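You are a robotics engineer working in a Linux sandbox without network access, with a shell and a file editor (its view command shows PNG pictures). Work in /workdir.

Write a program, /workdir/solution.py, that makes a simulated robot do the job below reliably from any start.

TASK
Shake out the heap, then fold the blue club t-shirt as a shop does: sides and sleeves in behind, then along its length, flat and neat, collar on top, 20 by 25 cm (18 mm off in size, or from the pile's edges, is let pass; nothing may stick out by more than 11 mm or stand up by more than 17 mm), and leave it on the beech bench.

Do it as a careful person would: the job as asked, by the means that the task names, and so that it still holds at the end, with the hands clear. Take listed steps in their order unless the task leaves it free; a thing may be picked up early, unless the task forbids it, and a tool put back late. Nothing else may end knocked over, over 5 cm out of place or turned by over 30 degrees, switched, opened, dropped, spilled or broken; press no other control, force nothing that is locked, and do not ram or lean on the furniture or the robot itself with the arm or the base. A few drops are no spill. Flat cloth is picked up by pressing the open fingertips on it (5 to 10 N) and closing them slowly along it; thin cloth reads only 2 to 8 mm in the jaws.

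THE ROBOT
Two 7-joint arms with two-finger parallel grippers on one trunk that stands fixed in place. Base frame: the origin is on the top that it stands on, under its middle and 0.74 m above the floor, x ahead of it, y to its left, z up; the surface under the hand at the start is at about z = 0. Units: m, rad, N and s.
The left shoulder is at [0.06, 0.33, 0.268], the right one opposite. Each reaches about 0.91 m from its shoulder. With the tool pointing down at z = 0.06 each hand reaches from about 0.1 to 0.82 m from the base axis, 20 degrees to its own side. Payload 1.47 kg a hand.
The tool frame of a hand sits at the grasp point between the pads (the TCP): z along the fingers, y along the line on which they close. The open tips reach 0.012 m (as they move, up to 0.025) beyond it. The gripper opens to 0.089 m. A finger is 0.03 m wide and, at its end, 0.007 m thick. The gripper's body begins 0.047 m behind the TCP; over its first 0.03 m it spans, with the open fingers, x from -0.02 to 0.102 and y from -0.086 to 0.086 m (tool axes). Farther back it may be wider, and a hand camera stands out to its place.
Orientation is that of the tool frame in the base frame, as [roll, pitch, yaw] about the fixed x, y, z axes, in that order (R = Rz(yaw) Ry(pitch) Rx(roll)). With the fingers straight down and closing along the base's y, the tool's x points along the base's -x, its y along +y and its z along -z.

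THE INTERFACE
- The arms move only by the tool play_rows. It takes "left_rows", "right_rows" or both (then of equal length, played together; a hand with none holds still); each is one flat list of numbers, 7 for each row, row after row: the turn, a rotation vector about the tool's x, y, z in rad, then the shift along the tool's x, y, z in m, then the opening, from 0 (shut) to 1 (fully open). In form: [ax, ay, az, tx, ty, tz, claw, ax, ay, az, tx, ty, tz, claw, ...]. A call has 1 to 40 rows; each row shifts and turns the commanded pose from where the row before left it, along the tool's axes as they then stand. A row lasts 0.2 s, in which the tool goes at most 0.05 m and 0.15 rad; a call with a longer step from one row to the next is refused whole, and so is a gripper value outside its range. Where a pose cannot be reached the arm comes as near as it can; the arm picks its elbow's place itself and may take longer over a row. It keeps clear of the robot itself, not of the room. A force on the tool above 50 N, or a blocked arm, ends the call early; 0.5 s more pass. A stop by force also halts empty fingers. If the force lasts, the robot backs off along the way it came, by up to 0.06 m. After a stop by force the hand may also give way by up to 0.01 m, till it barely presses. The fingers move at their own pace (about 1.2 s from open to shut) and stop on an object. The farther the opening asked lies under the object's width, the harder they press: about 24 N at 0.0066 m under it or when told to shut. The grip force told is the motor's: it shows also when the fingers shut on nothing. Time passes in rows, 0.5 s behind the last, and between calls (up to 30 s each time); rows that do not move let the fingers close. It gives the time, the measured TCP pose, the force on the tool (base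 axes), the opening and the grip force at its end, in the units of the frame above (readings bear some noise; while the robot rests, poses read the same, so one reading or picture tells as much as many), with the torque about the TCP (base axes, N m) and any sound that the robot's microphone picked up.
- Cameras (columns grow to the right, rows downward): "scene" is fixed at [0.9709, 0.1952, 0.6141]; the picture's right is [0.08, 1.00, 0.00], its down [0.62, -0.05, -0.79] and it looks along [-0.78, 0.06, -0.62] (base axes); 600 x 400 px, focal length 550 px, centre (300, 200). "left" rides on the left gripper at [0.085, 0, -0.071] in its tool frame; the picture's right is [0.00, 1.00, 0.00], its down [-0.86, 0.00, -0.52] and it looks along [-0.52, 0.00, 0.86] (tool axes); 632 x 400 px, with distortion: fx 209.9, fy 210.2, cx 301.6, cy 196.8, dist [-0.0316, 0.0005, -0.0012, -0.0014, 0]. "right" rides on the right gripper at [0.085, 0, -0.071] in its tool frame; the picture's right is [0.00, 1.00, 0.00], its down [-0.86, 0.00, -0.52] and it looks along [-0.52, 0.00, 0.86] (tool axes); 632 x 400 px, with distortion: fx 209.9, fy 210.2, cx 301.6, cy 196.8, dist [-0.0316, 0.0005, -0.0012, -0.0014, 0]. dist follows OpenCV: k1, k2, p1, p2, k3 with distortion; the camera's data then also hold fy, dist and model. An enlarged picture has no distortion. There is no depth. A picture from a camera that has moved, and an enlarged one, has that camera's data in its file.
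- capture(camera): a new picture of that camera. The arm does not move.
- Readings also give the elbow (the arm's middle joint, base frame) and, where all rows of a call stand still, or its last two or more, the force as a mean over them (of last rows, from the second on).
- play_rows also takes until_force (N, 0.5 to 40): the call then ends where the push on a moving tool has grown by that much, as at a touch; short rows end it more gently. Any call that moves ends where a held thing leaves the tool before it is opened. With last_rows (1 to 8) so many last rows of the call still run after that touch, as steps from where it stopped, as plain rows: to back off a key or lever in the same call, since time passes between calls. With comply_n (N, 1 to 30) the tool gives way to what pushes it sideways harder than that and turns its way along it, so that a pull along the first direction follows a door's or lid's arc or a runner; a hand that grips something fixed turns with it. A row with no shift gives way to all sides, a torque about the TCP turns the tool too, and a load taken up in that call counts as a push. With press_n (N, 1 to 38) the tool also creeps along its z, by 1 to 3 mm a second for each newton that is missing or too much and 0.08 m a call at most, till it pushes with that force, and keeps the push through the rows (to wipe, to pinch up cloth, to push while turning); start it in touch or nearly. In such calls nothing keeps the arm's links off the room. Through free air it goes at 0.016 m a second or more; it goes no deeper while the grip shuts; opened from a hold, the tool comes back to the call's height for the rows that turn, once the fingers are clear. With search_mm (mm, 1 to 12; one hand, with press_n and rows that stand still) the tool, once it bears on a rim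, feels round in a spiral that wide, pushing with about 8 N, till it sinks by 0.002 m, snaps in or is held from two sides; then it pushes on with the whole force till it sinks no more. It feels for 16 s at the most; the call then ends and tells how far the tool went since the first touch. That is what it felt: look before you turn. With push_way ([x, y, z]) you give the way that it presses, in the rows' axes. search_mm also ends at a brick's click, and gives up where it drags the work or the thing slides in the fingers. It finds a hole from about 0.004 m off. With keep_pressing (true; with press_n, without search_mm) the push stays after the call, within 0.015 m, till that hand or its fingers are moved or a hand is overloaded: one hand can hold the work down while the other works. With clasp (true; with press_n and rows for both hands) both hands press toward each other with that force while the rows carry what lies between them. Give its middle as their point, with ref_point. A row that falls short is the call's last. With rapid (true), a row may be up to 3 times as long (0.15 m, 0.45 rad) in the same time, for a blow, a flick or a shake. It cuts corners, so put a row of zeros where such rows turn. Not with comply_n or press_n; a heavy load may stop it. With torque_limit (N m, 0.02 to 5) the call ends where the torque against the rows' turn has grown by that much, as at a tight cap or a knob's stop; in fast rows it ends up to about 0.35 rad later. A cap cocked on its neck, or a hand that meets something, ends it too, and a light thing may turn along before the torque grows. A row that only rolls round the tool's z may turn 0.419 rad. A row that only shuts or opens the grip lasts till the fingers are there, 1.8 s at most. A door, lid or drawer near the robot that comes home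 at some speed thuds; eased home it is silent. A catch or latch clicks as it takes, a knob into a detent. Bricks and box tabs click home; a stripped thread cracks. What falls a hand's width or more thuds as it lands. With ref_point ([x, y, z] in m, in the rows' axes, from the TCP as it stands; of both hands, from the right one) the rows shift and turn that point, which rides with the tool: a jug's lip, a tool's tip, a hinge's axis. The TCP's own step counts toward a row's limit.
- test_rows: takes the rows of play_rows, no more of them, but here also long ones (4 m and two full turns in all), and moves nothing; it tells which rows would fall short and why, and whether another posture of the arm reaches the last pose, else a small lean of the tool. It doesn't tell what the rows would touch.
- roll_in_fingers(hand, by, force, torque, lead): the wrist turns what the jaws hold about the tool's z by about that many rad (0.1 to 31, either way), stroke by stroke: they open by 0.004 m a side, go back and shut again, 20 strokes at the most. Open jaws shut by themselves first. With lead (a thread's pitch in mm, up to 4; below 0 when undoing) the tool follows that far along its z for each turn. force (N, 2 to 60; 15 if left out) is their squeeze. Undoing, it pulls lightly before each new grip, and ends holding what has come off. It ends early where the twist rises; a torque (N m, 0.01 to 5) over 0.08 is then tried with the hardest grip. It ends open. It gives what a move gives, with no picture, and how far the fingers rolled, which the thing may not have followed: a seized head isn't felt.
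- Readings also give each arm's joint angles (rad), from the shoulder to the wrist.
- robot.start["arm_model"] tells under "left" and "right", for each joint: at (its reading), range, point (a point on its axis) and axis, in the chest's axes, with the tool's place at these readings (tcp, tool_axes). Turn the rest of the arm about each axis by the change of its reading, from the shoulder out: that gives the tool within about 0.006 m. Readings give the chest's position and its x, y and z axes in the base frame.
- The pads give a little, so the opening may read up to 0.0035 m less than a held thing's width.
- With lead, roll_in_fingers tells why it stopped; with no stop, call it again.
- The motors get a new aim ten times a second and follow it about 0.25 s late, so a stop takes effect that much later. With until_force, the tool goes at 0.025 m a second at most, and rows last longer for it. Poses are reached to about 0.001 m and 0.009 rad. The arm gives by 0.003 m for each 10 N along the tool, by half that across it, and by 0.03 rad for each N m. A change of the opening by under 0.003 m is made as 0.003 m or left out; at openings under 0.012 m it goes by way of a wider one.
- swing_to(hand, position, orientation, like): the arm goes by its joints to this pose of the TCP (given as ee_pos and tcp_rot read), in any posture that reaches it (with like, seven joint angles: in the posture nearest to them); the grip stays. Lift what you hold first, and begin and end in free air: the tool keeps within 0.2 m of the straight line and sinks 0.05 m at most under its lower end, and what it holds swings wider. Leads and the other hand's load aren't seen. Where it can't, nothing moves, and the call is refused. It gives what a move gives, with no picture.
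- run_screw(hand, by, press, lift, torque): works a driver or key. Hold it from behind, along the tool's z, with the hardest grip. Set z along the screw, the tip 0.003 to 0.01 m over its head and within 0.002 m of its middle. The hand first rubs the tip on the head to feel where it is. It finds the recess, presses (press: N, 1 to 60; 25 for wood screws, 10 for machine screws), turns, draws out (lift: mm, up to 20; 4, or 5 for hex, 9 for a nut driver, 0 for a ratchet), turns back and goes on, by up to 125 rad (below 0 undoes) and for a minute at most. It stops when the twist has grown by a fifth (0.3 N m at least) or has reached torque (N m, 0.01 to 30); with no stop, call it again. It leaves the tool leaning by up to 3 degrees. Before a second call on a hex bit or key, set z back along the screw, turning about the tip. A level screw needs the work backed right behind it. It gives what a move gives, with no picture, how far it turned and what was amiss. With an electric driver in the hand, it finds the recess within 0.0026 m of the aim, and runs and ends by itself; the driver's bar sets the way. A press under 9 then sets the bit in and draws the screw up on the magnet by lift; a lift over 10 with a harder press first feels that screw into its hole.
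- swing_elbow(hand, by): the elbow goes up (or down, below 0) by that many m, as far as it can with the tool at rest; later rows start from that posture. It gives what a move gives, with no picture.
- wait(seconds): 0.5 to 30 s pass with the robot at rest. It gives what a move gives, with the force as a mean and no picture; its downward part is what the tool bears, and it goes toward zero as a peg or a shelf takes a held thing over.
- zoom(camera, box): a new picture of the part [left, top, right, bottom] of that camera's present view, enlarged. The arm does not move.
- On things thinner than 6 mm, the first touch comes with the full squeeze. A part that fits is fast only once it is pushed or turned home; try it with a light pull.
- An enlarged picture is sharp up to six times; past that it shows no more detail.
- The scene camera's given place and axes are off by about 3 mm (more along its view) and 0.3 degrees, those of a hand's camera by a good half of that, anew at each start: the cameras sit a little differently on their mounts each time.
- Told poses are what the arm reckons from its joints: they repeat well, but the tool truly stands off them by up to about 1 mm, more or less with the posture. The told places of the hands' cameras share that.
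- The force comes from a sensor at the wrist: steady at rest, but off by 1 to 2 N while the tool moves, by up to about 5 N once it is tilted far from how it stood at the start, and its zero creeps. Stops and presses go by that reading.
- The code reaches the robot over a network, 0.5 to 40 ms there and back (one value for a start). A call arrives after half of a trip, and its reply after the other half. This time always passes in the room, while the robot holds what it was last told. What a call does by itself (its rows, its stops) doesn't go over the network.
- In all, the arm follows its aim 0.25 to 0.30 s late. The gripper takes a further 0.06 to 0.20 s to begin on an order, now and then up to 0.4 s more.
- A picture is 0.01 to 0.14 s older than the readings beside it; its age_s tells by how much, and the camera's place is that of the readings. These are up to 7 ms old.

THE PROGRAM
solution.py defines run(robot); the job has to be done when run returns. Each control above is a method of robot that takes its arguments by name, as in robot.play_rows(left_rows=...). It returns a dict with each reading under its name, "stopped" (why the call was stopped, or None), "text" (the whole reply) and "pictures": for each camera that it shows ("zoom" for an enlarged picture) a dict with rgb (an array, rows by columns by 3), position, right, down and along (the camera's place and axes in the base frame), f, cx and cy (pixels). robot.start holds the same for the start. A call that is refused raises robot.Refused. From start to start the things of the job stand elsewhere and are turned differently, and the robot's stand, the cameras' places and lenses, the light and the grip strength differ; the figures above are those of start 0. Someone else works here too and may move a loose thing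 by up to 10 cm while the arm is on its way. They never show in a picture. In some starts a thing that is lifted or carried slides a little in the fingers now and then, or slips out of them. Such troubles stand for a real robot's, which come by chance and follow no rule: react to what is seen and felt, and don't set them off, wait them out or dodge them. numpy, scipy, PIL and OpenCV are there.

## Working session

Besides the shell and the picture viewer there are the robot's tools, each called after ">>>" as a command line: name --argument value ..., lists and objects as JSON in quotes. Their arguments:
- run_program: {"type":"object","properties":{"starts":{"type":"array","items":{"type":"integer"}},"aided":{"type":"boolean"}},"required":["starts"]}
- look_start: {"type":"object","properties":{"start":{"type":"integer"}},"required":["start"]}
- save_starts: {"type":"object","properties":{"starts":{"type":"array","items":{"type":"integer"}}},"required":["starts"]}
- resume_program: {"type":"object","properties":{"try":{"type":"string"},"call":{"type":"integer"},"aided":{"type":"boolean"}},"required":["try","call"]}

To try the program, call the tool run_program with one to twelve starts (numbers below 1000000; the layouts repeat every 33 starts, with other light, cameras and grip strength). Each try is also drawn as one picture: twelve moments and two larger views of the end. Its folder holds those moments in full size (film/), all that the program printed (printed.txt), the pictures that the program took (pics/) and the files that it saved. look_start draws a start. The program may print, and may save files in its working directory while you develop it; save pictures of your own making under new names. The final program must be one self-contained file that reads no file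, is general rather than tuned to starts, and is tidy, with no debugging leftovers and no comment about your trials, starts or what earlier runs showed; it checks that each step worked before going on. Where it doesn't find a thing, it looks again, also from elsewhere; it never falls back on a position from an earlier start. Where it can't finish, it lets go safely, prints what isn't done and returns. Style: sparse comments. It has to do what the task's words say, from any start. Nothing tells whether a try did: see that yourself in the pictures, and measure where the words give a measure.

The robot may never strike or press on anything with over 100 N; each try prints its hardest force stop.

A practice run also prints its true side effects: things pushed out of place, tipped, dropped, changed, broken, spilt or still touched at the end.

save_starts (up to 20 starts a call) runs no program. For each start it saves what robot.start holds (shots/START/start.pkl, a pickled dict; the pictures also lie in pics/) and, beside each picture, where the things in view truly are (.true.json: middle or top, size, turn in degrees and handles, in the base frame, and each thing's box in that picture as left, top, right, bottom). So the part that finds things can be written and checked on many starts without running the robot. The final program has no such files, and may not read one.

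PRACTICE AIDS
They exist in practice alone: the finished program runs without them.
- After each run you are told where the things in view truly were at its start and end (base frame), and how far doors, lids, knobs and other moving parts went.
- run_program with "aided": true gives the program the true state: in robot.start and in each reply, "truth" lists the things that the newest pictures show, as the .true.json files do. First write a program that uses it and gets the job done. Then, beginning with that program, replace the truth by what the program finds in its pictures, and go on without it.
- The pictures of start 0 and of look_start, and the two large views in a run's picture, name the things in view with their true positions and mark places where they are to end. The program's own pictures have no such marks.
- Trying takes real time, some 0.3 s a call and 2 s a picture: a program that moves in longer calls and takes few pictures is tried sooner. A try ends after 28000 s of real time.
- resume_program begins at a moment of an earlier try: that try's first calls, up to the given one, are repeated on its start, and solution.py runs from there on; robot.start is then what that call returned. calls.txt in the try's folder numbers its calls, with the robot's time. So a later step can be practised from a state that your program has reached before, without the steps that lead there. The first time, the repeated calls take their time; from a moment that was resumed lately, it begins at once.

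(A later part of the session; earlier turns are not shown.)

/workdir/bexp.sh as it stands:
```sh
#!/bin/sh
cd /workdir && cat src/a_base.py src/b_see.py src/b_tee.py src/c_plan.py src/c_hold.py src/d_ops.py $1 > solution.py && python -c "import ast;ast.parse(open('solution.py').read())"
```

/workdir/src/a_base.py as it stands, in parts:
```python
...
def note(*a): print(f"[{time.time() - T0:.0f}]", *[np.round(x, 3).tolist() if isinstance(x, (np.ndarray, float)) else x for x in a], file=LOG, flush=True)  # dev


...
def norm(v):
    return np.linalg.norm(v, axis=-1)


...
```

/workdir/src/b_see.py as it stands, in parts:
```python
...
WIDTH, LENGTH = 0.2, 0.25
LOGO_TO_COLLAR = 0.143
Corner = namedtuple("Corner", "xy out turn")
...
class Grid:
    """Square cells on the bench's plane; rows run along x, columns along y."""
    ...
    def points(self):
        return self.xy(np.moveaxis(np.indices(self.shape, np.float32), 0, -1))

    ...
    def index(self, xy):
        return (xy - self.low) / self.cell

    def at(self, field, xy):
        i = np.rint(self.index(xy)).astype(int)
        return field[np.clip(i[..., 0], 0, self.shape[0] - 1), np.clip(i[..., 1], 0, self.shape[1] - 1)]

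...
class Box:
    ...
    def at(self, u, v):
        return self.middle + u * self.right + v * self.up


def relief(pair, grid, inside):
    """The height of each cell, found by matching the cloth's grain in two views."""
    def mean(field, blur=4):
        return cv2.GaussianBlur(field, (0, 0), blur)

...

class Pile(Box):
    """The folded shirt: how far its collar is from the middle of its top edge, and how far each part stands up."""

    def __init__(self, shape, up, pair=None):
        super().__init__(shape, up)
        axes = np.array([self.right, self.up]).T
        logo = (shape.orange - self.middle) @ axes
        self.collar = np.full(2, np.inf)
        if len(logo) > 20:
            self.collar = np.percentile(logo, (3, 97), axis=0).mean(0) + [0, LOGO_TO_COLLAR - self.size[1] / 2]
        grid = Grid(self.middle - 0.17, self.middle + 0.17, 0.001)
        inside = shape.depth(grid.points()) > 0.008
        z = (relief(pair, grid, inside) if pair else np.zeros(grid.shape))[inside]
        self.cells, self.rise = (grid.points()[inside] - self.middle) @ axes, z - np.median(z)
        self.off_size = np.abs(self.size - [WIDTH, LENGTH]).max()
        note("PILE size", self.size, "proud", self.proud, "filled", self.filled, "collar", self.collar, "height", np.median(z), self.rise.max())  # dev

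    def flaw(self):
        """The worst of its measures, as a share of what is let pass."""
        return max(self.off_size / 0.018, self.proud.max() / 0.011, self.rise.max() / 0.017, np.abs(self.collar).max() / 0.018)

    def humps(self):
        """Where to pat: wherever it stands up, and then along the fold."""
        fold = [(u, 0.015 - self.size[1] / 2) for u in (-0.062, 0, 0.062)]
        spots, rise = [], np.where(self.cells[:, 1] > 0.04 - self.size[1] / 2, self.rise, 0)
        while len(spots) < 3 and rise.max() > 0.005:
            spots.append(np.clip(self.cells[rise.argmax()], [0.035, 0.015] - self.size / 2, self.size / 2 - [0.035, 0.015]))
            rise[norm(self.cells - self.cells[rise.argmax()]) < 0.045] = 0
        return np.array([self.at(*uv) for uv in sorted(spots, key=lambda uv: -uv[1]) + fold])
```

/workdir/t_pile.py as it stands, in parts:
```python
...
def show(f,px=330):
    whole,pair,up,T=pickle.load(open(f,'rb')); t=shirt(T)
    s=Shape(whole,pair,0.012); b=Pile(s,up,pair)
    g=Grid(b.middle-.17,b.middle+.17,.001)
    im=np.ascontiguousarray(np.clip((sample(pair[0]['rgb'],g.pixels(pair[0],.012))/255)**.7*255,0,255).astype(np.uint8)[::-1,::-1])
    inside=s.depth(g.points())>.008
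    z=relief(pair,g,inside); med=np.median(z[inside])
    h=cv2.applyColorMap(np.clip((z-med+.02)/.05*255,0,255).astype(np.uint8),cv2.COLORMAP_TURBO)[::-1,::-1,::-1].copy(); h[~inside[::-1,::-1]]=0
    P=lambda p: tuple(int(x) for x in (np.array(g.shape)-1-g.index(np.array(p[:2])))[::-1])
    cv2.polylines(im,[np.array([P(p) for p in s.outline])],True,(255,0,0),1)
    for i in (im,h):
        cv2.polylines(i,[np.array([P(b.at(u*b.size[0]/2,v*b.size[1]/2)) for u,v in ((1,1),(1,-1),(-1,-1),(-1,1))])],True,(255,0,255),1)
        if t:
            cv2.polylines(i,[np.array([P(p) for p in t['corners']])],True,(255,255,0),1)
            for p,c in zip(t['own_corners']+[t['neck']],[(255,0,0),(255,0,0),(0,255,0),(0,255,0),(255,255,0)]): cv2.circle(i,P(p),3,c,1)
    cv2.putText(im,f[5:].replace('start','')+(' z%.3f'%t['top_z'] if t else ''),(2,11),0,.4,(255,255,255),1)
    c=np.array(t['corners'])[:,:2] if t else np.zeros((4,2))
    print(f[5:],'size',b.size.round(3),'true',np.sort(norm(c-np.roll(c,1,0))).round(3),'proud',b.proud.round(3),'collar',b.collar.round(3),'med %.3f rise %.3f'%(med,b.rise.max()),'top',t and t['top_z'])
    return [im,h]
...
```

View /workdir/pics/m.png

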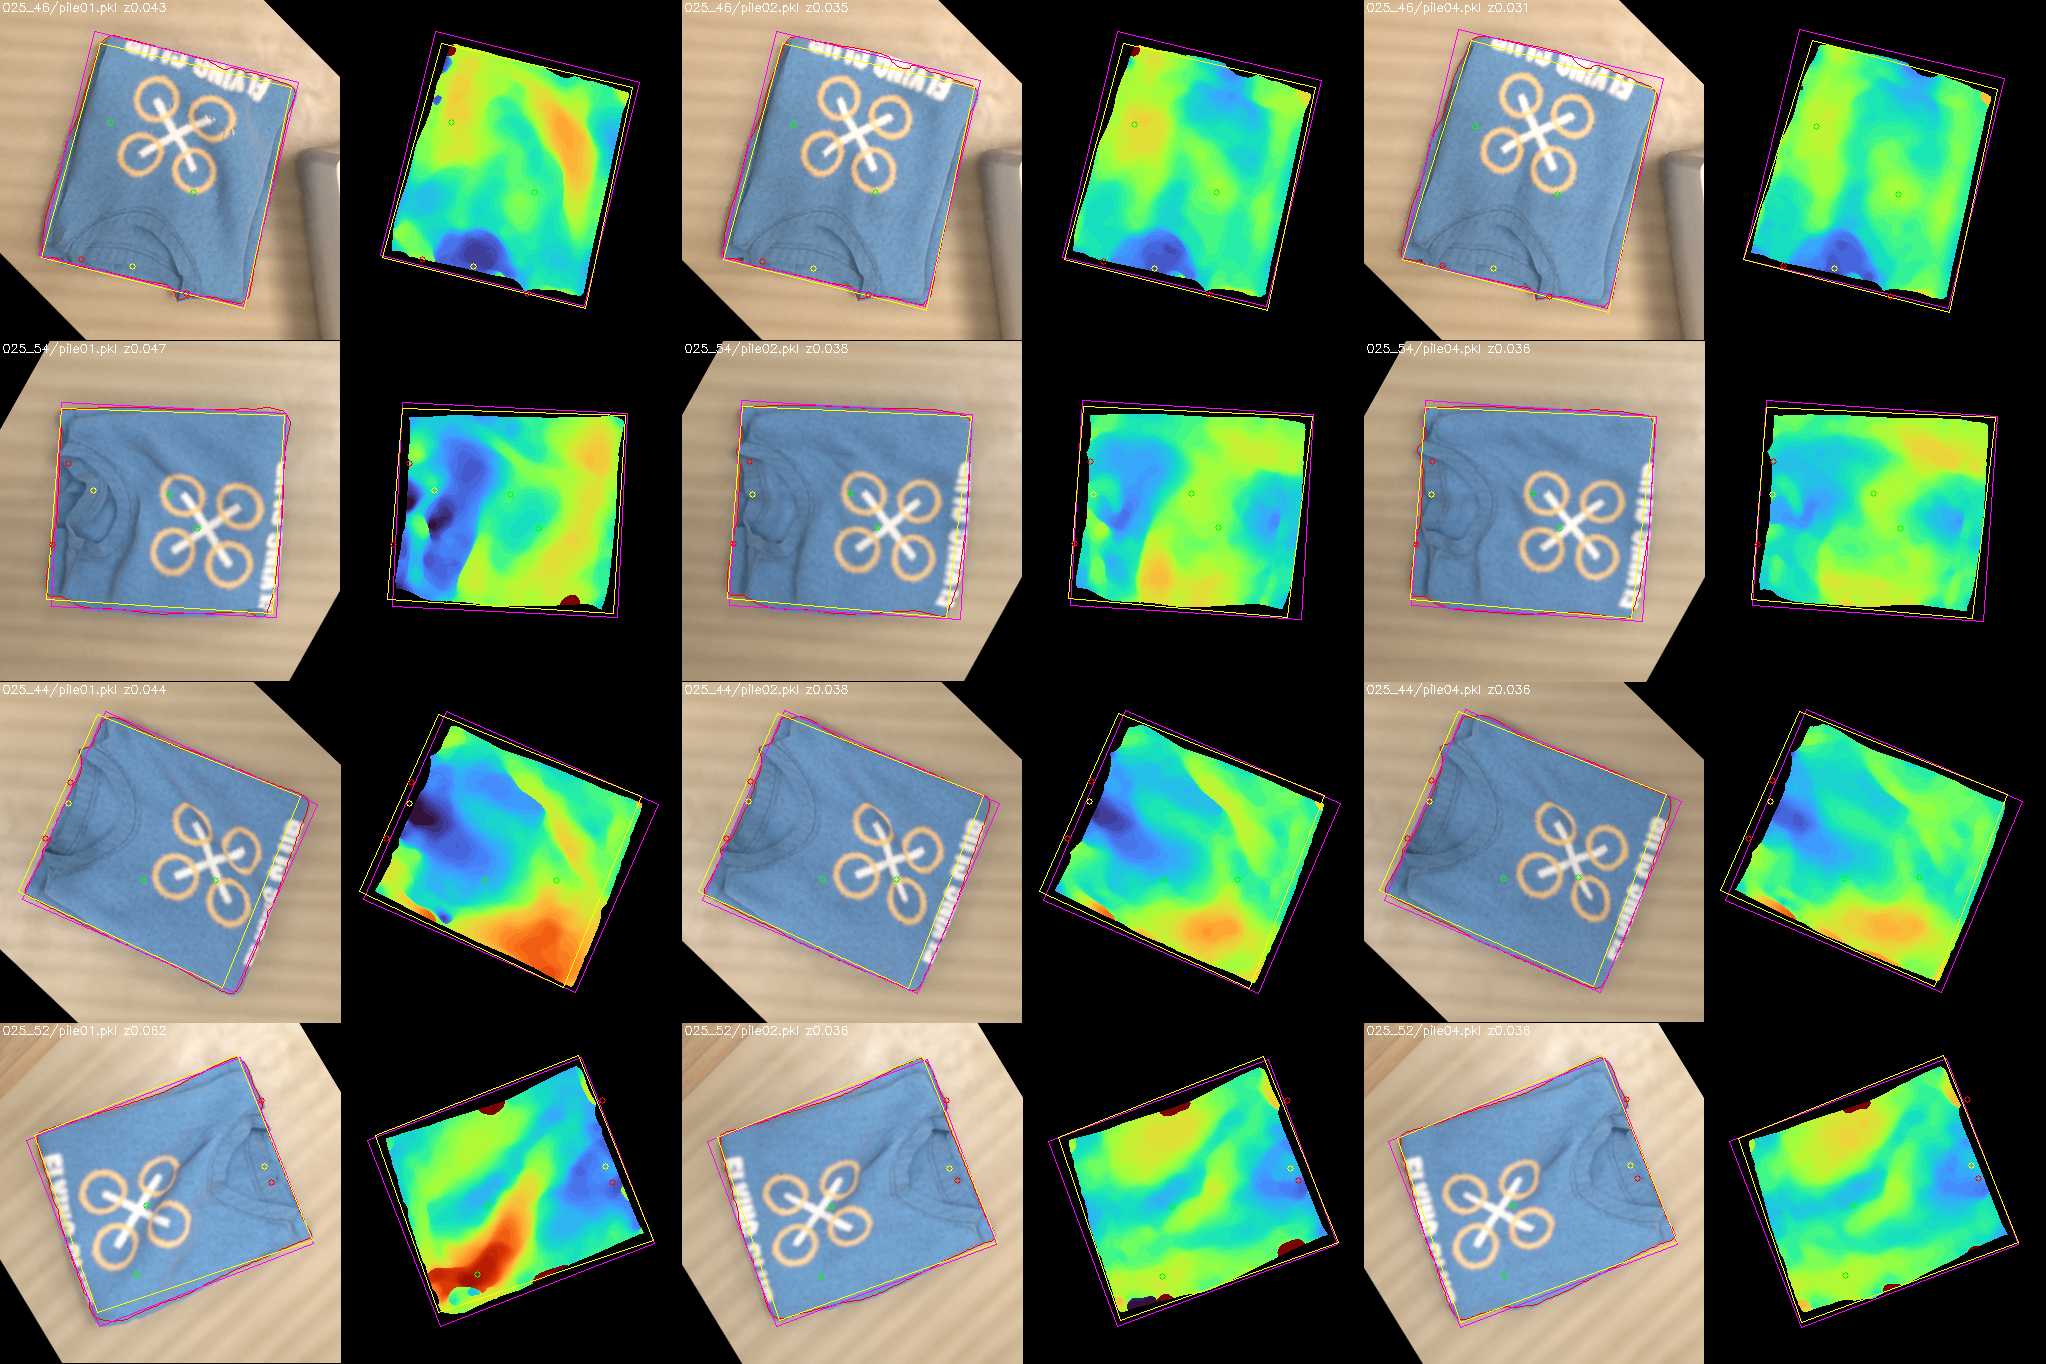

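```bash
cd /workdir && python - <<'EOF'
p='src/b_see.py'; s=open(p).read()
s=s.replace("LOGO_TO_COLLAR = 0.143","LOGO_TO_COLLAR = 0.159")
old=s[s.index("class Pile("):]
new='''class Pile(Box):
    """The folded shirt: how far its collar is from the middle of its top edge, and how far each part stands up."""
    BLUR = 0.003     # how much larger than it is the pile looks

    def __init__(self, shape, up, pair=None):
        super().__init__(shape, up)
        axes = np.array([self.right, self.up]).T
        logo = (shape.orange - self.middle) @ axes
        self.collar = np.full(2, np.inf)
        if len(logo) > 20:
            self.collar = np.percentile(logo, (3, 97), axis=0).mean(0) + [0, LOGO_TO_COLLAR - self.size[1] / 2]
        grid = Grid(self.middle - 0.17, self.middle + 0.17, 0.001)
        depth = shape.depth(grid.points())
        inside = depth > 0.016
        z = (relief(pair, grid, depth > 0.01) if pair else np.zeros(grid.shape))[inside]
        self.cells, self.rise = (grid.points()[inside] - self.middle) @ axes, z - np.median(z)
        self.off_size = np.abs(self.size - self.BLUR - [WIDTH, LENGTH]).max()
        note("PILE size", self.size, "proud", self.proud, "filled", self.filled, "collar", self.collar, "height", np.median(z), self.rise.max())  # dev

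    def flaw(self):
        """The worst of its measures, as a share of what is let pass."""
        return max(self.off_size / 0.018, self.proud.max() / 0.011, self.rise.max() / 0.017,
                   np.abs(self.collar).max() / 0.018)

    def humps(self, with_fold):
        """Where to pat: wherever it stands up, and then along the fold."""
        limit = self.size / 2 - [0.035, 0.015]
        fold = [(u, -limit[1]) for u in (-0.062, 0, 0.062) if with_fold]
        spots, rise = [], self.rise.copy()
        while len(spots) < 6 and rise.max() > 0.004:
            top = self.cells[rise.argmax()]
            spots.append(np.clip(top - [0.022 * np.sign(top[0]), 0], -limit, limit))
            rise[norm(self.cells - top) < 0.035] = 0
        return np.array([self.at(*uv) for uv in sorted(spots, key=lambda uv: -uv[1]) + fold])
'''
s=s.replace(old,new)
open(p,'w').write(s)
p='t_pile.py'; s=open(p).read()
s=s.replace("inside=s.depth(g.points())>.008\n    z=relief(pair,g,inside)","inside=s.depth(g.points())>.016\n    z=relief(pair,g,s.depth(g.points())>.01)")
open(p,'w').write(s)
EOF
python t_pile.py 025:46:{1,2,3,4} 025:54:{1,2,3,4} 025:44:{1,2,3,4} 025:52:{1,2,3,4} 025:37:{1,4} 025:43:1 | cut -c1-220
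sl(){ echo "=== $1"; awk -F'[][]' -v a=$2 -v b=$3 '$2>=a && $2<=b' runs/025_start$1/log.txt | grep -vE "planned|tub check|flat side|fold line|LOOK" | cut -c1-420; }; sl 33 2296 2730; sl 44 1919 2192;
```

```text
025_start46/pile01.pkl size [0.211 0.23 ] true [0.196 0.209 0.222 0.226] proud [0.003 0.001 0.003 0.009] collar [0.005 0.007] med 0.028 rise 0.014 top 0.043
025_start46/pile02.pkl size [0.211 0.232] true [0.197 0.209 0.224 0.228] proud [0.002 0.003 0.002 0.008] collar [0.006 0.007] med 0.023 rise 0.016 top 0.035
025_start46/pile03.pkl size [0.211 0.236] true [0.191 0.213 0.228 0.23 ] proud [0.002 0.002 0.003 0.007] collar [0.006 0.005] med 0.021 rise 0.017 top 0.032
025_start46/pile04.pkl size [0.211 0.237] true [0.191 0.213 0.228 0.23 ] proud [0.002 0.002 0.004 0.007] collar [0.007 0.004] med 0.020 rise 0.008 top 0.031
025_start54/pile01.pkl size [0.204 0.226] true [0.192 0.198 0.223 0.226] proud [0.003 0.004 0.005 0.006] collar [-0.015  0.006] med 0.032 rise 0.039 top 0.047
025_start54/pile02.pkl size [0.205 0.231] true [0.193 0.203 0.22  0.229] proud [0.002 0.001 0.003 0.004] collar [-0.011  0.005] med 0.025 rise 0.012 top 0.038
025_start54/pile03.pkl size [0.206 0.231] true [0.192 0.201 0.223 0.229] proud [0.002 0.001 0.002 0.004] collar [-0.011  0.004] med 0.021 rise 0.010 top 0.035
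025_start54/pile04.pkl size [0.205 0.231] true [0.193 0.202 0.222 0.229] proud [0.001 0.001 0.003 0.005] collar [-0.011  0.004] med 0.021 rise 0.010 top 0.036
025_start44/pile01.pkl size [0.206 0.231] true [0.194 0.206 0.219 0.225] proud [0.004 0.003 0.003 0.008] collar [0.004 0.001] med 0.016 rise 0.023 top 0.044
025_start44/pile02.pkl size [0.207 0.234] true [0.195 0.207 0.222 0.231] proud [0.001 0.001 0.002 0.008] collar [0.004 0.003] med 0.018 rise 0.020 top 0.038
025_start44/pile03.pkl size [0.207 0.235] true [0.195 0.206 0.223 0.233] proud [0.001 0.001 0.002 0.008] collar [0.005 0.002] med 0.017 rise 0.023 top 0.037
025_start44/pile04.pkl size [0.207 0.235] true [0.196 0.205 0.224 0.235] proud [0.001 0.001 0.002 0.008] collar [0.006 0.001] med 0.017 rise 0.014 top 0.036
025_start52/pile01.pkl size [0.2   0.229] true [0.188 0.2   0.218 0.227] proud [0.003 0.002 0.003 0.004] collar [-0.     0.001] med 0.032 rise 0.047 top 0.062
025_start52/pile02.pkl size [0.198 0.234] true [0.193 0.201 0.22  0.232] proud [0.004 0.002 0.005 0.003] collar [ 0.002 -0.002] med 0.026 rise 0.018 top 0.036
025_start52/pile03.pkl size [0.2   0.232] true [0.193 0.201 0.221 0.232] proud [0.004 0.002 0.005 0.004] collar [0.002 0.   ] med 0.027 rise 0.051 top 0.036
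025_start52/pile04.pkl size [0.199 0.232] true [0.194 0.201 0.221 0.231] proud [0.003 0.002 0.006 0.004] collar [ 0.003 -0.004] med 0.023 rise 0.019 top 0.036
025_start37/pile01.pkl size [0.217 0.235] true [0.185 0.206 0.215 0.228] proud [0.004 0.002 0.005 0.007] collar [0.028 0.001] med 0.020 rise 0.029 top 0.054
025_start37/pile04.pkl size [0.218 0.237] true [0.193 0.207 0.213 0.225] proud [0.004 0.001 0.006 0.006] collar [ 0.029 -0.001] med 0.015 rise 0.064 top 0.04
025_start43/pile01.pkl size [0.207 0.23 ] true [0.197 0.208 0.215 0.219] proud [0.001 0.001 0.001 0.019] collar [0.001 0.01 ] med 0.032 rise 0.047 top 0.04
=== 33
[2296]   expected 0.491 0.0 False
[2296] STRIP [0.2, 0.482] [0.001, 0.006, 0.001, 0.013] 1.001 [[-0.101, 0.1], [-0.1, 0.101], [-0.099, 0.1], [-0.1, 0.098], [-0.101, 0.101]]
[2296]   try half 0.194 [0.598, -0.087, 0.008, -0.115, 0.0, 0.0, 0.337] [0.641, 0.283, 0.023, -0.115, 0.0, 0.0, 0.0] [0.455, -0.066, 0.008, 3.027, 0.397, -0.046, 0.337] [0.497, 0.305, 0.028, 3.027, 0.397, -0.046, 0.0]
[2299]    swing 356.8 l [0.698, -0.087, 0.159, -0.116, 0.304, -0.193, 1.0] [0.6, 0.8, 0.0, 1.1, -0.0, 0.9, 0.5] 
[2305]    swing 360.1 r [0.354, -0.065, 0.16, 3.032, 0.002, -0.004, 1.0] [0.9, -0.2, -0.1, 2.4, -0.0, 1.0, -2.3] 
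[2308]    play 361.9 1 {} l [0.698, -0.088, 0.16] 0.03 [-0.4, -0.2, 0.1] [0.6, 0.8, 0.0, 1.1, -0.0, 0.8, 0.5] 0.27 r [0.354, -0.066, 0.16] 0.03 [-0.2, 0.0, -0.2] [0.9, -0.2, -0.1, 2.4, -0.0, 1.0, -2.3] 0.06 
[2322]    play 363.6 5 {} l [0.598, -0.087, 0.008] 0.03 [-0.6, 0.6, 0.4] [0.6, 1.0, 0.0, 1.2, -0.0, 1.0, 0.6] 0.28 r [0.455, -0.065, 0.01] 0.03 [-0.6, -0.1, 3.2] [0.9, 0.3, -0.3, 2.4, -0.9, 0.2, -1.5] 0.15 
[2360]    play 366.2 7 {'press_n': 7} l [0.601, -0.075, 0.005] 0.003 [-0.4, -1.4, 5.3] [0.6, 0.9, 0.0, 1.2, -0.0, 1.0, 0.5] 0.28 r [0.459, -0.049, 0.009] 0.0 [-0.1, 0.2, 5.8] [0.9, 0.3, -0.3, 2.4, -0.9, 0.2, -1.5] 0.16 
[2360] TROUBLE the fingers are empty
[2373]    play 368.5 8 {} l [0.7, -0.073, 0.154] 0.044 [-0.3, -0.2, 0.1] [0.6, 0.8, 0.0, 1.1, -0.0, 0.9, 0.5] 0.27 r [0.358, -0.049, 0.157] 0.044 [-0.1, 0.0, -0.2] [0.9, -0.1, -0.1, 2.3, -0.0, 1.0, -2.2] 0.07 
[2376]    swing 371.8 r [0.408, -0.419, 0.33, -0.252, 0.0, 0.0, 0.5] [-0.2, -0.4, -0.0, 2.1, -0.0, 1.5, 0.0] 
[2379]    swing 374.3 l [0.52, 0.148, 0.509, -0.372, 0.239, -0.094, 0.5] [0.4, 0.0, 0.0, 1.2, -0.0, 1.7, 0.0] 
[2382]    play 376.7 1 {} r [0.408, -0.419, 0.33] 0.089 [-0.2, -0.2, -0.1] [-0.2, -0.4, -0.0, 2.1, -0.0, 1.5, 0.0] -0.0 l [0.52, 0.149, 0.51] 0.089 [-0.3, 0.1, 0.0] [0.4, 0.0, 0.0, 1.2, -0.0, 1.7, 0.0] 0.11 
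[2391]   expected 0.485 0.0 False
[2391] STRIP [0.2, 0.477] [0.001, 0.006, 0.001, 0.015] 1.001 [[-0.101, 0.1], [-0.1, 0.101], [-0.1, 0.101], [-0.102, 0.099], [-0.1, 0.1]]
[2391]   try half 0.176 [0.598, -0.083, 0.008, -0.117, 0.0, 0.0, 0.337] [0.641, 0.284, 0.023, -0.117, 0.0, 0.0, 0.0] [0.454, -0.064, 0.008, 3.025, 0.397, -0.047, 0.337] [0.497, 0.303, 0.028, 3.025, 0.397, -0.047, 0.0]
[2395]    swing 379.9 l [0.698, -0.084, 0.16, -0.115, 0.298, -0.193, 1.0] [0.6, 0.8, 0.0, 1.1, -0.0, 0.9, 0.5] 
[2402]    swing 383.2 r [0.353, -0.064, 0.16, 3.023, -0.003, -0.005, 1.0] [0.9, -0.2, -0.2, 2.4, -0.0, 1.0, -2.2] 
[2405]    play 385.0 1 {} l [0.698, -0.084, 0.16] 0.03 [-0.3, -0.1, -0.3] [0.6, 0.8, 0.0, 1.1, -0.0, 0.9, 0.5] 0.27 r [0.353, -0.064, 0.16] 0.03 [-0.2, -0.1, -0.1] [0.9, -0.2, -0.2, 2.4, -0.0, 1.0, -2.2] 0.06 
[2433]    play 387.4 5 {} l [0.599, -0.083, 0.009] 0.03 [-0.5, 0.1, -0.3] [0.6, 1.0, 0.0, 1.2, -0.0, 1.0, 0.5] 0.28 r [0.455, -0.062, 0.01] 0.031 [-1.0, -0.1, 4.7] [0.9, 0.3, -0.3, 2.4, -0.9, 0.2, -1.5] 0.16 
[2493]    play 389.9 7 {'press_n': 7} l [0.602, -0.071, 0.005] 0.003 [-0.6, -1.7, 5.6] [0.6, 0.9, 0.0, 1.2, -0.0, 1.0, 0.5] 0.28 r [0.458, -0.047, 0.01] 0.003 [-1.9, -1.8, 8.3] [0.9, 0.3, -0.2, 2.4, -0.9, 0.3, -1.5] 0.16 
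[2593]    play 394.4 15 {} l [0.612, 0.032, 0.195] 0.003 [-0.3, 0.1, -0.1] [0.5, 0.6, -0.0, 1.3, 0.0, 1.3, 0.4] 0.24 r [0.467, 0.049, 0.201] 0.002 [-0.1, -0.1, -0.3] [0.9, 0.1, -0.0, 2.0, -0.4, 0.9, -1.9] 0.12 
[2597]   hem -0.002 [-0.097, 0.102]
[2599]   hem -0.007 [-0.112, 0.094]
[2671]    play 398.4 12 {} l [0.636, 0.223, 0.028] 0.003 [-0.7, -0.4, 0.3] [0.2, 0.6, -0.1, 1.7, 0.1, 0.8, 0.0] 0.26 r [0.493, 0.244, 0.035] 0.002 [-0.2, -0.4, 0.0] [1.0, 0.9, -0.0, 1.2, -0.5, 0.9, -1.7] 0.2 
[2697]    play 399.9 1 {} l [0.637, 0.23, 0.03] 0.016 [-0.6, -0.1, 0.1] [0.2, 0.6, -0.1, 1.7, 0.1, 0.8, 0.0] 0.26 r [0.494, 0.251, 0.035] 0.016 [-0.1, -0.3, 0.0] [1.0, 1.0, -0.0, 1.1, -0.5, 0.9, -1.7] 0.2 
[2728]    play 401.6 8 {} l [0.644, 0.284, 0.024] 0.016 [-0.2, 0.2, -0.2] [0.1, 0.6, -0.1, 1.7, 0.1, 0.8, -0.1] 0.27 r [0.5, 0.301, 0.028] 0.016 [-0.1, -0.9, 0.3] [1.1, 1.4, -0.0, 0.4, -0.4, 1.2, -1.8] 0.2 
[2728]    !! ['right hand out of reach, approached as far as the arm can: row 3 (row 3: the arm is stretched; short by 0.004 m and 0.0 rad)']
[2728] TROUBLE a hand fell short
=== 44
[1919]   expected 0.474 0.0 False
[1919] STRIP [0.196, 0.478] [0.005, 0.007, 0.002, 0.01] 1.0 [[-0.099, 0.095], [-0.098, 0.099], [-0.098, 0.1], [-0.098, 0.098], [-0.103, 0.094]]
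[1919]   try half 0.053 [0.329, -0.267, 0.008, 2.727, 0.183, -0.081, 0.337] [0.48, 0.075, 0.023, 2.727, 0.0, 0.0, 0.0] [0.46, -0.322, 0.008, -0.415, 0.0, 0.0, 0.337] [0.61, 0.021, 0.023, -0.415, 0.0, 0.0, 0.0]
[1924]    swing 322.9 l [0.329, -0.167, 0.16, -3.555, -0.002, 0.003, 1.0] [1.0, 0.4, 0.1, 1.7, -0.0, 1.1, -2.5] 
[1927]    swing 325.4 r [0.531, -0.391, 0.161, -0.417, 0.001, -0.001, 1.0] [-0.1, 0.1, -0.0, 2.1, 0.0, 1.0, 0.3] 
[1930]    play 327.8 1 {} l [0.329, -0.167, 0.16] 0.03 [0.1, 0.5, 0.3] [1.0, 0.4, 0.1, 1.7, -0.0, 1.1, -2.5] 0.14 r [0.531, -0.392, 0.16] 0.03 [-0.3, -0.3, 0.5] [-0.1, 0.1, -0.0, 2.1, 0.0, 1.0, 0.3] 0.13 
[1944]    play 330.2 5 {} l [0.33, -0.268, 0.009] 0.03 [0.5, 0.2, 1.0] [1.2, 0.8, -0.0, 1.6, -0.2, 0.7, -2.2] 0.15 r [0.459, -0.322, 0.008] 0.03 [-0.2, 0.0, 0.9] [-0.0, 0.2, 0.0, 2.5, -0.0, 0.5, 0.4] 0.16 
[1979]    play 332.7 7 {'press_n': 7} r [0.466, -0.309, 0.004] 0.003 [-1.9, -1.8, 7.0] [0.0, 0.2, 0.0, 2.5, -0.0, 0.5, 0.5] 0.17 l [0.338, -0.256, 0.005] 0.0 [0.6, 0.8, 5.6] [1.2, 0.7, -0.0, 1.6, -0.2, 0.6, -2.2] 0.15 
[1979] TROUBLE the fingers are empty
[1994]    play 334.8 7 {} l [0.266, -0.184, 0.157] 0.045 [-0.3, 0.6, 0.4] [1.1, 0.3, 0.1, 1.8, -0.0, 1.1, -2.3] 0.12 r [0.566, -0.308, 0.156] 0.044 [-0.2, -0.5, 0.7] [0.0, 0.2, 0.0, 2.0, -0.0, 1.0, 0.5] 0.16 
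[1999]    swing 338.2 l [0.409, 0.419, 0.331, 0.246, 0.003, -0.003, 0.5] [-0.2, -0.4, -0.0, 2.1, -0.0, 1.5, -0.0] 
[2003]    swing 340.6 r [0.454, -0.1, 0.51, 0.529, 0.216, 0.127, 0.5] [0.5, -0.1, 0.0, 1.3, 0.0, 1.7, -0.0] 
[2005]    play 342.9 1 {} l [0.409, 0.419, 0.33] 0.089 [0.0, 0.4, 0.1] [-0.2, -0.4, -0.0, 2.1, 0.0, 1.5, 0.0] -0.0 r [0.454, -0.1, 0.51] 0.089 [-0.3, -0.4, 0.9] [0.5, -0.1, 0.0, 1.3, 0.0, 1.7, -0.0] 0.08 
[2015]   expected 0.44 0.0 False
[2015] STRIP [0.197, 0.475] [0.006, 0.007, 0.002, 0.011] 0.997 [[-0.099, 0.095], [-0.098, 0.099], [-0.098, 0.1], [-0.098, 0.099], [-0.105, 0.094]]
[2015]   try half 0.054 [0.33, -0.266, 0.008, 2.73, 0.183, -0.08, 0.337] [0.476, 0.07, 0.025, 2.73, 0.183, -0.08, 0.0] [0.464, -0.315, 0.008, -0.412, 0.0, 0.0, 0.337] [0.611, 0.02, 0.023, -0.412, 0.0, 0.0, 0.0]
[2019]    swing 347.9 l [0.329, -0.166, 0.16, -3.555, 0.001, 0.001, 1.0] [1.0, 0.4, 0.0, 1.7, -0.0, 1.1, -2.5] 
[2021]    swing 349.6 r [0.534, -0.386, 0.16, -0.408, -0.001, -0.001, 1.0] [-0.1, 0.1, -0.0, 2.1, -0.0, 1.0, 0.3] 
[2023]    play 351.4 1 {} l [0.33, -0.166, 0.16] 0.03 [-0.1, 0.3, 0.2] [1.0, 0.4, 0.0, 1.7, -0.0, 1.1, -2.5] 0.14 r [0.535, -0.386, 0.16] 0.03 [-0.2, -0.4, 0.8] [-0.1, 0.1, -0.0, 2.1, -0.0, 1.0, 0.3] 0.13 
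[2030]    play 353.2 5 {} l [0.329, -0.266, 0.008] 0.03 [0.7, 0.2, 0.6] [1.2, 0.8, -0.0, 1.6, -0.2, 0.7, -2.2] 0.15 r [0.463, -0.315, 0.008] 0.03 [-0.2, -0.5, 0.9] [-0.0, 0.2, 0.1, 2.5, -0.0, 0.5, 0.5] 0.16 
[2061]    play 355.7 7 {'press_n': 7} r [0.471, -0.302, 0.004] 0.003 [-0.7, -1.9, 6.8] [0.0, 0.2, 0.1, 2.5, -0.0, 0.5, 0.5] 0.17 l [0.337, -0.254, 0.006] 0.002 [0.0, 1.4, 6.5] [1.2, 0.7, -0.0, 1.6, -0.2, 0.6, -2.2] 0.15 
[2116]    play 359.4 15 {} l [0.374, -0.163, 0.198] 0.002 [0.4, 0.3, 0.3] [1.0, 0.3, 0.0, 1.8, -0.1, 1.0, -2.4] 0.12 r [0.509, -0.212, 0.197] 0.003 [-0.4, -0.5, 0.5] [0.1, -0.0, 0.2, 2.1, 0.0, 1.1, 0.7] 0.11 
[2118]   hem -0.002 [-0.104, 0.094]
[2120]   hem -0.006 [-0.1, 0.094]
[2154]    play 362.6 12 {} l [0.458, 0.016, 0.033] 0.002 [0.4, 0.3, 0.6] [0.8, 0.3, -0.1, 2.3, -0.0, 0.4, -2.8] 0.16 r [0.591, -0.038, 0.031] 0.003 [-0.4, -0.5, 1.0] [0.3, 0.7, 0.2, 1.6, -0.2, 0.9, 1.0] 0.27 
[2175]    play 364.0 1 {} l [0.459, 0.02, 0.033] 0.016 [0.6, 0.3, 0.3] [0.8, 0.3, -0.1, 2.3, -0.1, 0.4, -2.8] 0.16 r [0.593, -0.03, 0.029] 0.016 [-0.2, -0.3, 0.7] [0.3, 0.7, 0.2, 1.6, -0.2, 0.9, 1.0] 0.27 
[2192]    play 366.4 8 {} l [0.41, 0.142, 0.16] 0.016 [-0.3, 0.1, 0.1] [0.7, -0.2, -0.2, 2.4, -0.0, 1.0, -2.9] 0.06 r [0.615, -0.08, 0.161] 0.016 [-0.4, -0.4, 0.9] [0.3, 0.5, 0.2, 1.5, -0.1, 1.2, 0.9] 0.24 
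[2192] DID half 366.4
```

```bash
cd /workdir && sl(){ echo "=== $1"; awk -F'[][]' -v a=$2 -v b=$3 '$2>=a && $2<=b' runs/025_start$1/log.txt | grep -vE "planned|tub check|flat side|fold line|LOOK" | cut -c1-330; }; sl 54 2161 2260; sl 54 3585 3600; sl 52 2157 2260
```

```text
=== 54
[2161]   expected 0.468 0.0 False
[2161] STRIP [0.196, 0.482] [0.006, 0.007, 0.001, 0.011] 0.994 [[-0.099, 0.097], [-0.095, 0.099], [-0.098, 0.099], [-0.099, 0.097], [-0.104, 0.096]]
[2161]   try half 0.341 [0.623, -0.029, 0.008, -0.032, 0.0, 0.0, 0.337] [0.635, 0.346, 0.023, -0.032, 0.0, 0.0, 0.0] [0.478, -0.031, 0.008, 3.11, 0.2, -0.006, 0.337] [0.49, 0.345, 0.028, 3.11, 0.4, -0.013, 0.0]
[2163]    swing 382.9 l [0.723, -0.029, 0.16, -0.032, 0.293, -0.161, 1.0] [0.5, 0.8, 0.0, 1.1, -0.0, 0.9, 0.5] 
[2168]    swing 386.3 r [0.378, -0.03, 0.16, 3.115, -0.002, -0.002, 1.0] [0.7, -0.1, 0.0, 2.2, 0.0, 1.0, -2.4] 
[2170]    play 388.1 1 {} l [0.723, -0.03, 0.16] 0.03 [-0.2, -0.1, 0.0] [0.5, 0.8, 0.0, 1.1, -0.0, 0.9, 0.5] 0.28 r [0.378, -0.03, 0.16] 0.03 [0.1, -0.4, -0.1] [0.7, -0.1, 0.0, 2.2, 0.0, 1.0, -2.4] 0.09 
[2172]    test: right hand would fall short: row 10 (row 10: the arm is stretched; short by 0.029 m and 0.0 rad; no clear posture reaches the last pose from here; it does with the tool turned by [0.489, -0.017, 0.209] rad about the base axes)
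[2182] SITES {('left', 1): 0.323, ('left', -1): 0.15, ('right', -1): 0.165, ('right', 1): 0.115}
[2182]   option (('right', 1), False) 4.595 0.004 [0.638, 0.409] [0.075, 0.016] [0.615, -0.033] [0.075, 0.459]
[2183]   try side 0.004 [0.325, 0.24] [0.951, -0.309] [0.309, 0.951]
[2196]    swing 401.8 l [0.589, 0.409, 0.159, 1.515, -0.004, -0.002, 0.337] [-0.1, 0.3, -0.0, 1.8, 0.0, 1.0, 1.4] 
[2199]    swing 404.0 r [0.615, -0.034, 0.161, 1.518, -0.001, 0.005, 0.337] [0.5, 0.6, 0.0, 1.4, 0.0, 1.2, -1.0] 
[2201]    play 406.0 1 {} l [0.588, 0.409, 0.16] 0.045 [0.0, 0.0, 0.2] [-0.1, 0.3, -0.0, 1.8, 0.0, 1.0, 1.4] 0.18 r [0.614, -0.034, 0.16] 0.044 [-0.1, -0.3, -0.3] [0.5, 0.6, 0.0, 1.4, 0.0, 1.2, -1.0] 0.24 
[2209]    play 407.5 4 {} l [0.638, 0.409, 0.008] 0.045 [-0.2, 0.1, -0.2] [-0.1, 0.6, -0.0, 1.8, 0.0, 0.8, 1.4] 0.27 r [0.614, -0.034, 0.008] 0.044 [-0.2, -0.1, -0.6] [0.5, 0.8, 0.0, 1.5, -0.0, 0.9, -1.0] 0.27 
[2254]    play 410.6 5 {'press_n': 7} l [0.64, 0.41, 0.004] 0.004 [-1.4, 0.0, 7.1] [-0.1, 0.6, -0.0, 1.8, 0.0, 0.7, 1.4] 0.28 r [0.617, -0.032, 0.002] 0.005 [-0.5, -0.3, 7.7] [0.5, 0.8, 0.0, 1.5, -0.0, 0.9, -1.0] 0.28 
=== 54
[3585]   expected 0.438 0.0 False
[3585] STRIP [0.192, 0.477] [0.002, 0.004, 0.003, 0.013] 0.995 [[-0.094, 0.098], [-0.097, 0.094], [-0.098, 0.096], [-0.096, 0.096], [-0.095, 0.099]]
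[3585]   try half 0.265 [0.388, -0.057, 0.008, -0.189, -0.393, 0.075, 0.337] [0.458, 0.311, 0.025, -0.189, -0.196, 0.038, 0.0] [0.256, -0.019, 0.008, 2.953, 0.0, 0.0, 0.337] [0.326, 0.35, 0.025, 2.953, 0.196, -0.038, 0.0]
[3585]   try half 0.534 [0.256, -0.019, 0.008, 2.953, 0.0, 0.0, 0.337] [0.326, 0.35, 0.028, 2.953, 0.393, -0.075, 0.0] [0.388, -0.057, 0.008, -0.189, -0.393, 0.075, 0.337] [0.458, 0.311, 0.028, -0.189, 0.393, -0.075, 0.0]
[3595] SITES {('left', 1): 0.323, ('left', -1): 0.15, ('right', -1): 0.193, ('right', 1): 0.13}
[3595]   option (('right', 1), False) 5.174 0.004 [0.5, 0.38] [0.075, 0.016] [0.411, -0.059] [0.075, 0.459]
[3596]   try side 0.004 [0.325, 0.24] [0.951, -0.309] [0.309, 0.951]
=== 52
[2157]   expected 0.472 0.0 False
[2157] STRIP [0.194, 0.48] [0.003, 0.004, 0.004, 0.012] 1.0 [[-0.099, 0.1], [-0.099, 0.097], [-0.097, 0.096], [-0.097, 0.096], [-0.096, 0.099]]
[2157]   try half 0.213 [0.217, 0.016, 0.008, -2.733, 0.184, 0.079, 0.337] [0.367, -0.332, 0.023, -2.733, 0.0, 0.0, 0.0] [0.351, 0.06, 0.008, 0.408, 0.0, 0.0, 0.337] [0.501, -0.288, 0.028, 0.408, -0.367, -0.159, 0.0]
[2160]    swing 346.3 l [0.146, -0.055, 0.16, -2.737, 0.002, 0.003, 1.0] [1.3, -0.2, 0.0, 2.4, 0.0, 1.0, -1.4] 
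[2163]    swing 348.7 r [0.451, 0.06, 0.161, 0.41, -0.001, 0.003, 1.0] [0.8, 0.3, -0.0, 1.8, 0.0, 1.1, 0.4] 
[2165]    play 350.2 1 {} l [0.146, -0.055, 0.16] 0.03 [0.4, 0.4, 0.4] [1.3, -0.2, 0.0, 2.4, 0.0, 1.0, -1.4] 0.06 r [0.451, 0.06, 0.161] 0.03 [0.5, -0.3, 0.4] [0.8, 0.3, -0.0, 1.8, 0.0, 1.1, 0.4] 0.16 
[2167]    test: left hand would fall short: row 10 (row 10: the arm is stretched; short by 0.005 m and 0.017 rad; no clear posture reaches the last pose from here; it does with the tool turned by [-0.244, -0.105, 0.0] rad about the base axes)
[2167]   try half 0.424 [0.351, 0.06, 0.008, 0.408, 0.0, 0.0, 0.337] [0.501, -0.288, 0.025, 0.408, 0.184, 0.079, 0.0] [0.207, 0.012, 0.008, -2.733, 0.0, 0.0, 0.337] [0.357, -0.336, 0.025, -2.733, 0.184, 0.079, 0.0]
[2167]    swing refused left [0.451, 0.06, 0.16, 0.408, 0.0, -0.0, 0.337] it found no way there; nothing moved
[2167]    swing refused right [0.136, -0.059, 0.16, 3.55, -0.057, -0.205, 0.337] it found no way there; nothing moved
[2171]    swing 353.1 l [0.408, 0.419, 0.33, 0.255, -0.0, 0.002, 0.337] [-0.2, -0.4, -0.0, 2.1, -0.0, 1.5, 0.0] 
[2173]    swing 355.8 r [0.41, -0.419, 0.33, -0.251, -0.002, -0.001, 0.337] [-0.2, -0.4, 0.0, 2.1, -0.0, 1.5, 0.0] 
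[2176]    play 358.3 1 {} l [0.408, 0.419, 0.33] 0.089 [0.2, -0.1, 0.1] [-0.2, -0.4, -0.0, 2.1, -0.0, 1.5, 0.0] -0.0 r [0.409, -0.419, 0.331] 0.089 [0.5, 0.2, 0.2] [-0.2, -0.4, 0.0, 2.1, -0.0, 1.5, 0.0] -0.0 
[2179]    swing 360.9 l [0.451, 0.061, 0.16, 0.407, -0.002, -0.005, 1.0] [0.5, 0.1, 0.1, 2.1, -0.0, 1.0, 1.0] 
[2185]    swing 364.1 r [0.135, -0.059, 0.159, 3.55, -0.059, -0.209, 1.0] [1.5, -0.4, -0.2, 2.5, -0.1, 1.2, -2.2] 
[2188]    play 366.4 1 {} l [0.45, 0.06, 0.16] 0.03 [0.7, -0.1, -0.1] [0.5, 0.1, 0.1, 2.1, -0.0, 1.0, 1.0] 0.12 r [0.136, -0.059, 0.16] 0.03 [0.2, 0.0, 0.7] [1.5, -0.4, -0.2, 2.5, -0.1, 1.2, -2.2] 0.06 
[2190]    test: left hand would fall short: row 10 (row 10: the arm is stretched; short by 0.031 m and 0.105 rad; no clear posture reaches the last pose from here; it does with the tool turned by [-0.192, -0.489, -0.07] rad about the base axes)
[2200] SITES {('left', 1): 0.377, ('left', -1): 0.233, ('right', -1): 0.489, ('right', 1): 0.511}
[2200]   option (('left', -1), False) 4.709 0.056 [0.198, 0.003] [0.075, 0.459] [0.383, -0.408] [0.075, 0.016]
[2201]   try side 0.056 [0.385, -0.165] [-0.914, -0.407] [-0.407, 0.914]
[2210]    swing refused left [0.198, 0.003, 0.16, -1.149, 0.0, -0.0, 0.5] it found no way there; nothing moved
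[2215]    swing 381.1 r [0.378, -0.399, 0.16, -1.149, -0.045, 0.011, 0.337] [-0.4, -0.4, 0.2, 2.6, 0.1, 1.0, 0.8] 
[2218]    swing 383.0 l [0.198, 0.003, 0.16, -1.148, 0.002, -0.001, 0.337] [1.2, -0.3, -0.0, 2.5, -0.0, 1.0, 0.0] 
[2219]    play 384.1 1 {} l [0.199, 0.002, 0.16] 0.045 [0.6, -0.1, 0.3] [1.2, -0.3, -0.0, 2.5, -0.0, 1.0, 0.0] 0.04 r [0.379, -0.398, 0.16] 0.044 [0.1, 0.6, 0.4] [-0.4, -0.4, 0.2, 2.6, 0.1, 1.0, 0.8] 0.0 
[2225]    test: left hand would fall short: row 9, 10, 11, 12, 13 (row 9: the arm would meet the other arm; short by 0.089 m and 0.0 rad; another posture of the arm reaches the last pose)
[2232]    swing 388.0 r [0.379, -0.399, 0.16, 1.996, -0.048, 0.011, 0.5] [0.4, -0.5, -0.6, 2.5, -0.3, 1.1, -2.0] 
[2238]    play 389.4 4 {} l [0.198, 0.003, 0.008] 0.045 [0.5, -0.2, 0.4] [1.2, 0.0, 0.0, 2.7, -0.0, 0.4, 0.0] 0.09 r [0.379, -0.399, 0.008] 0.044 [0.3, -0.2, 0.9] [0.6, 0.1, -0.9, 2.6, 0.4, 0.6, -2.6] 0.13 
```

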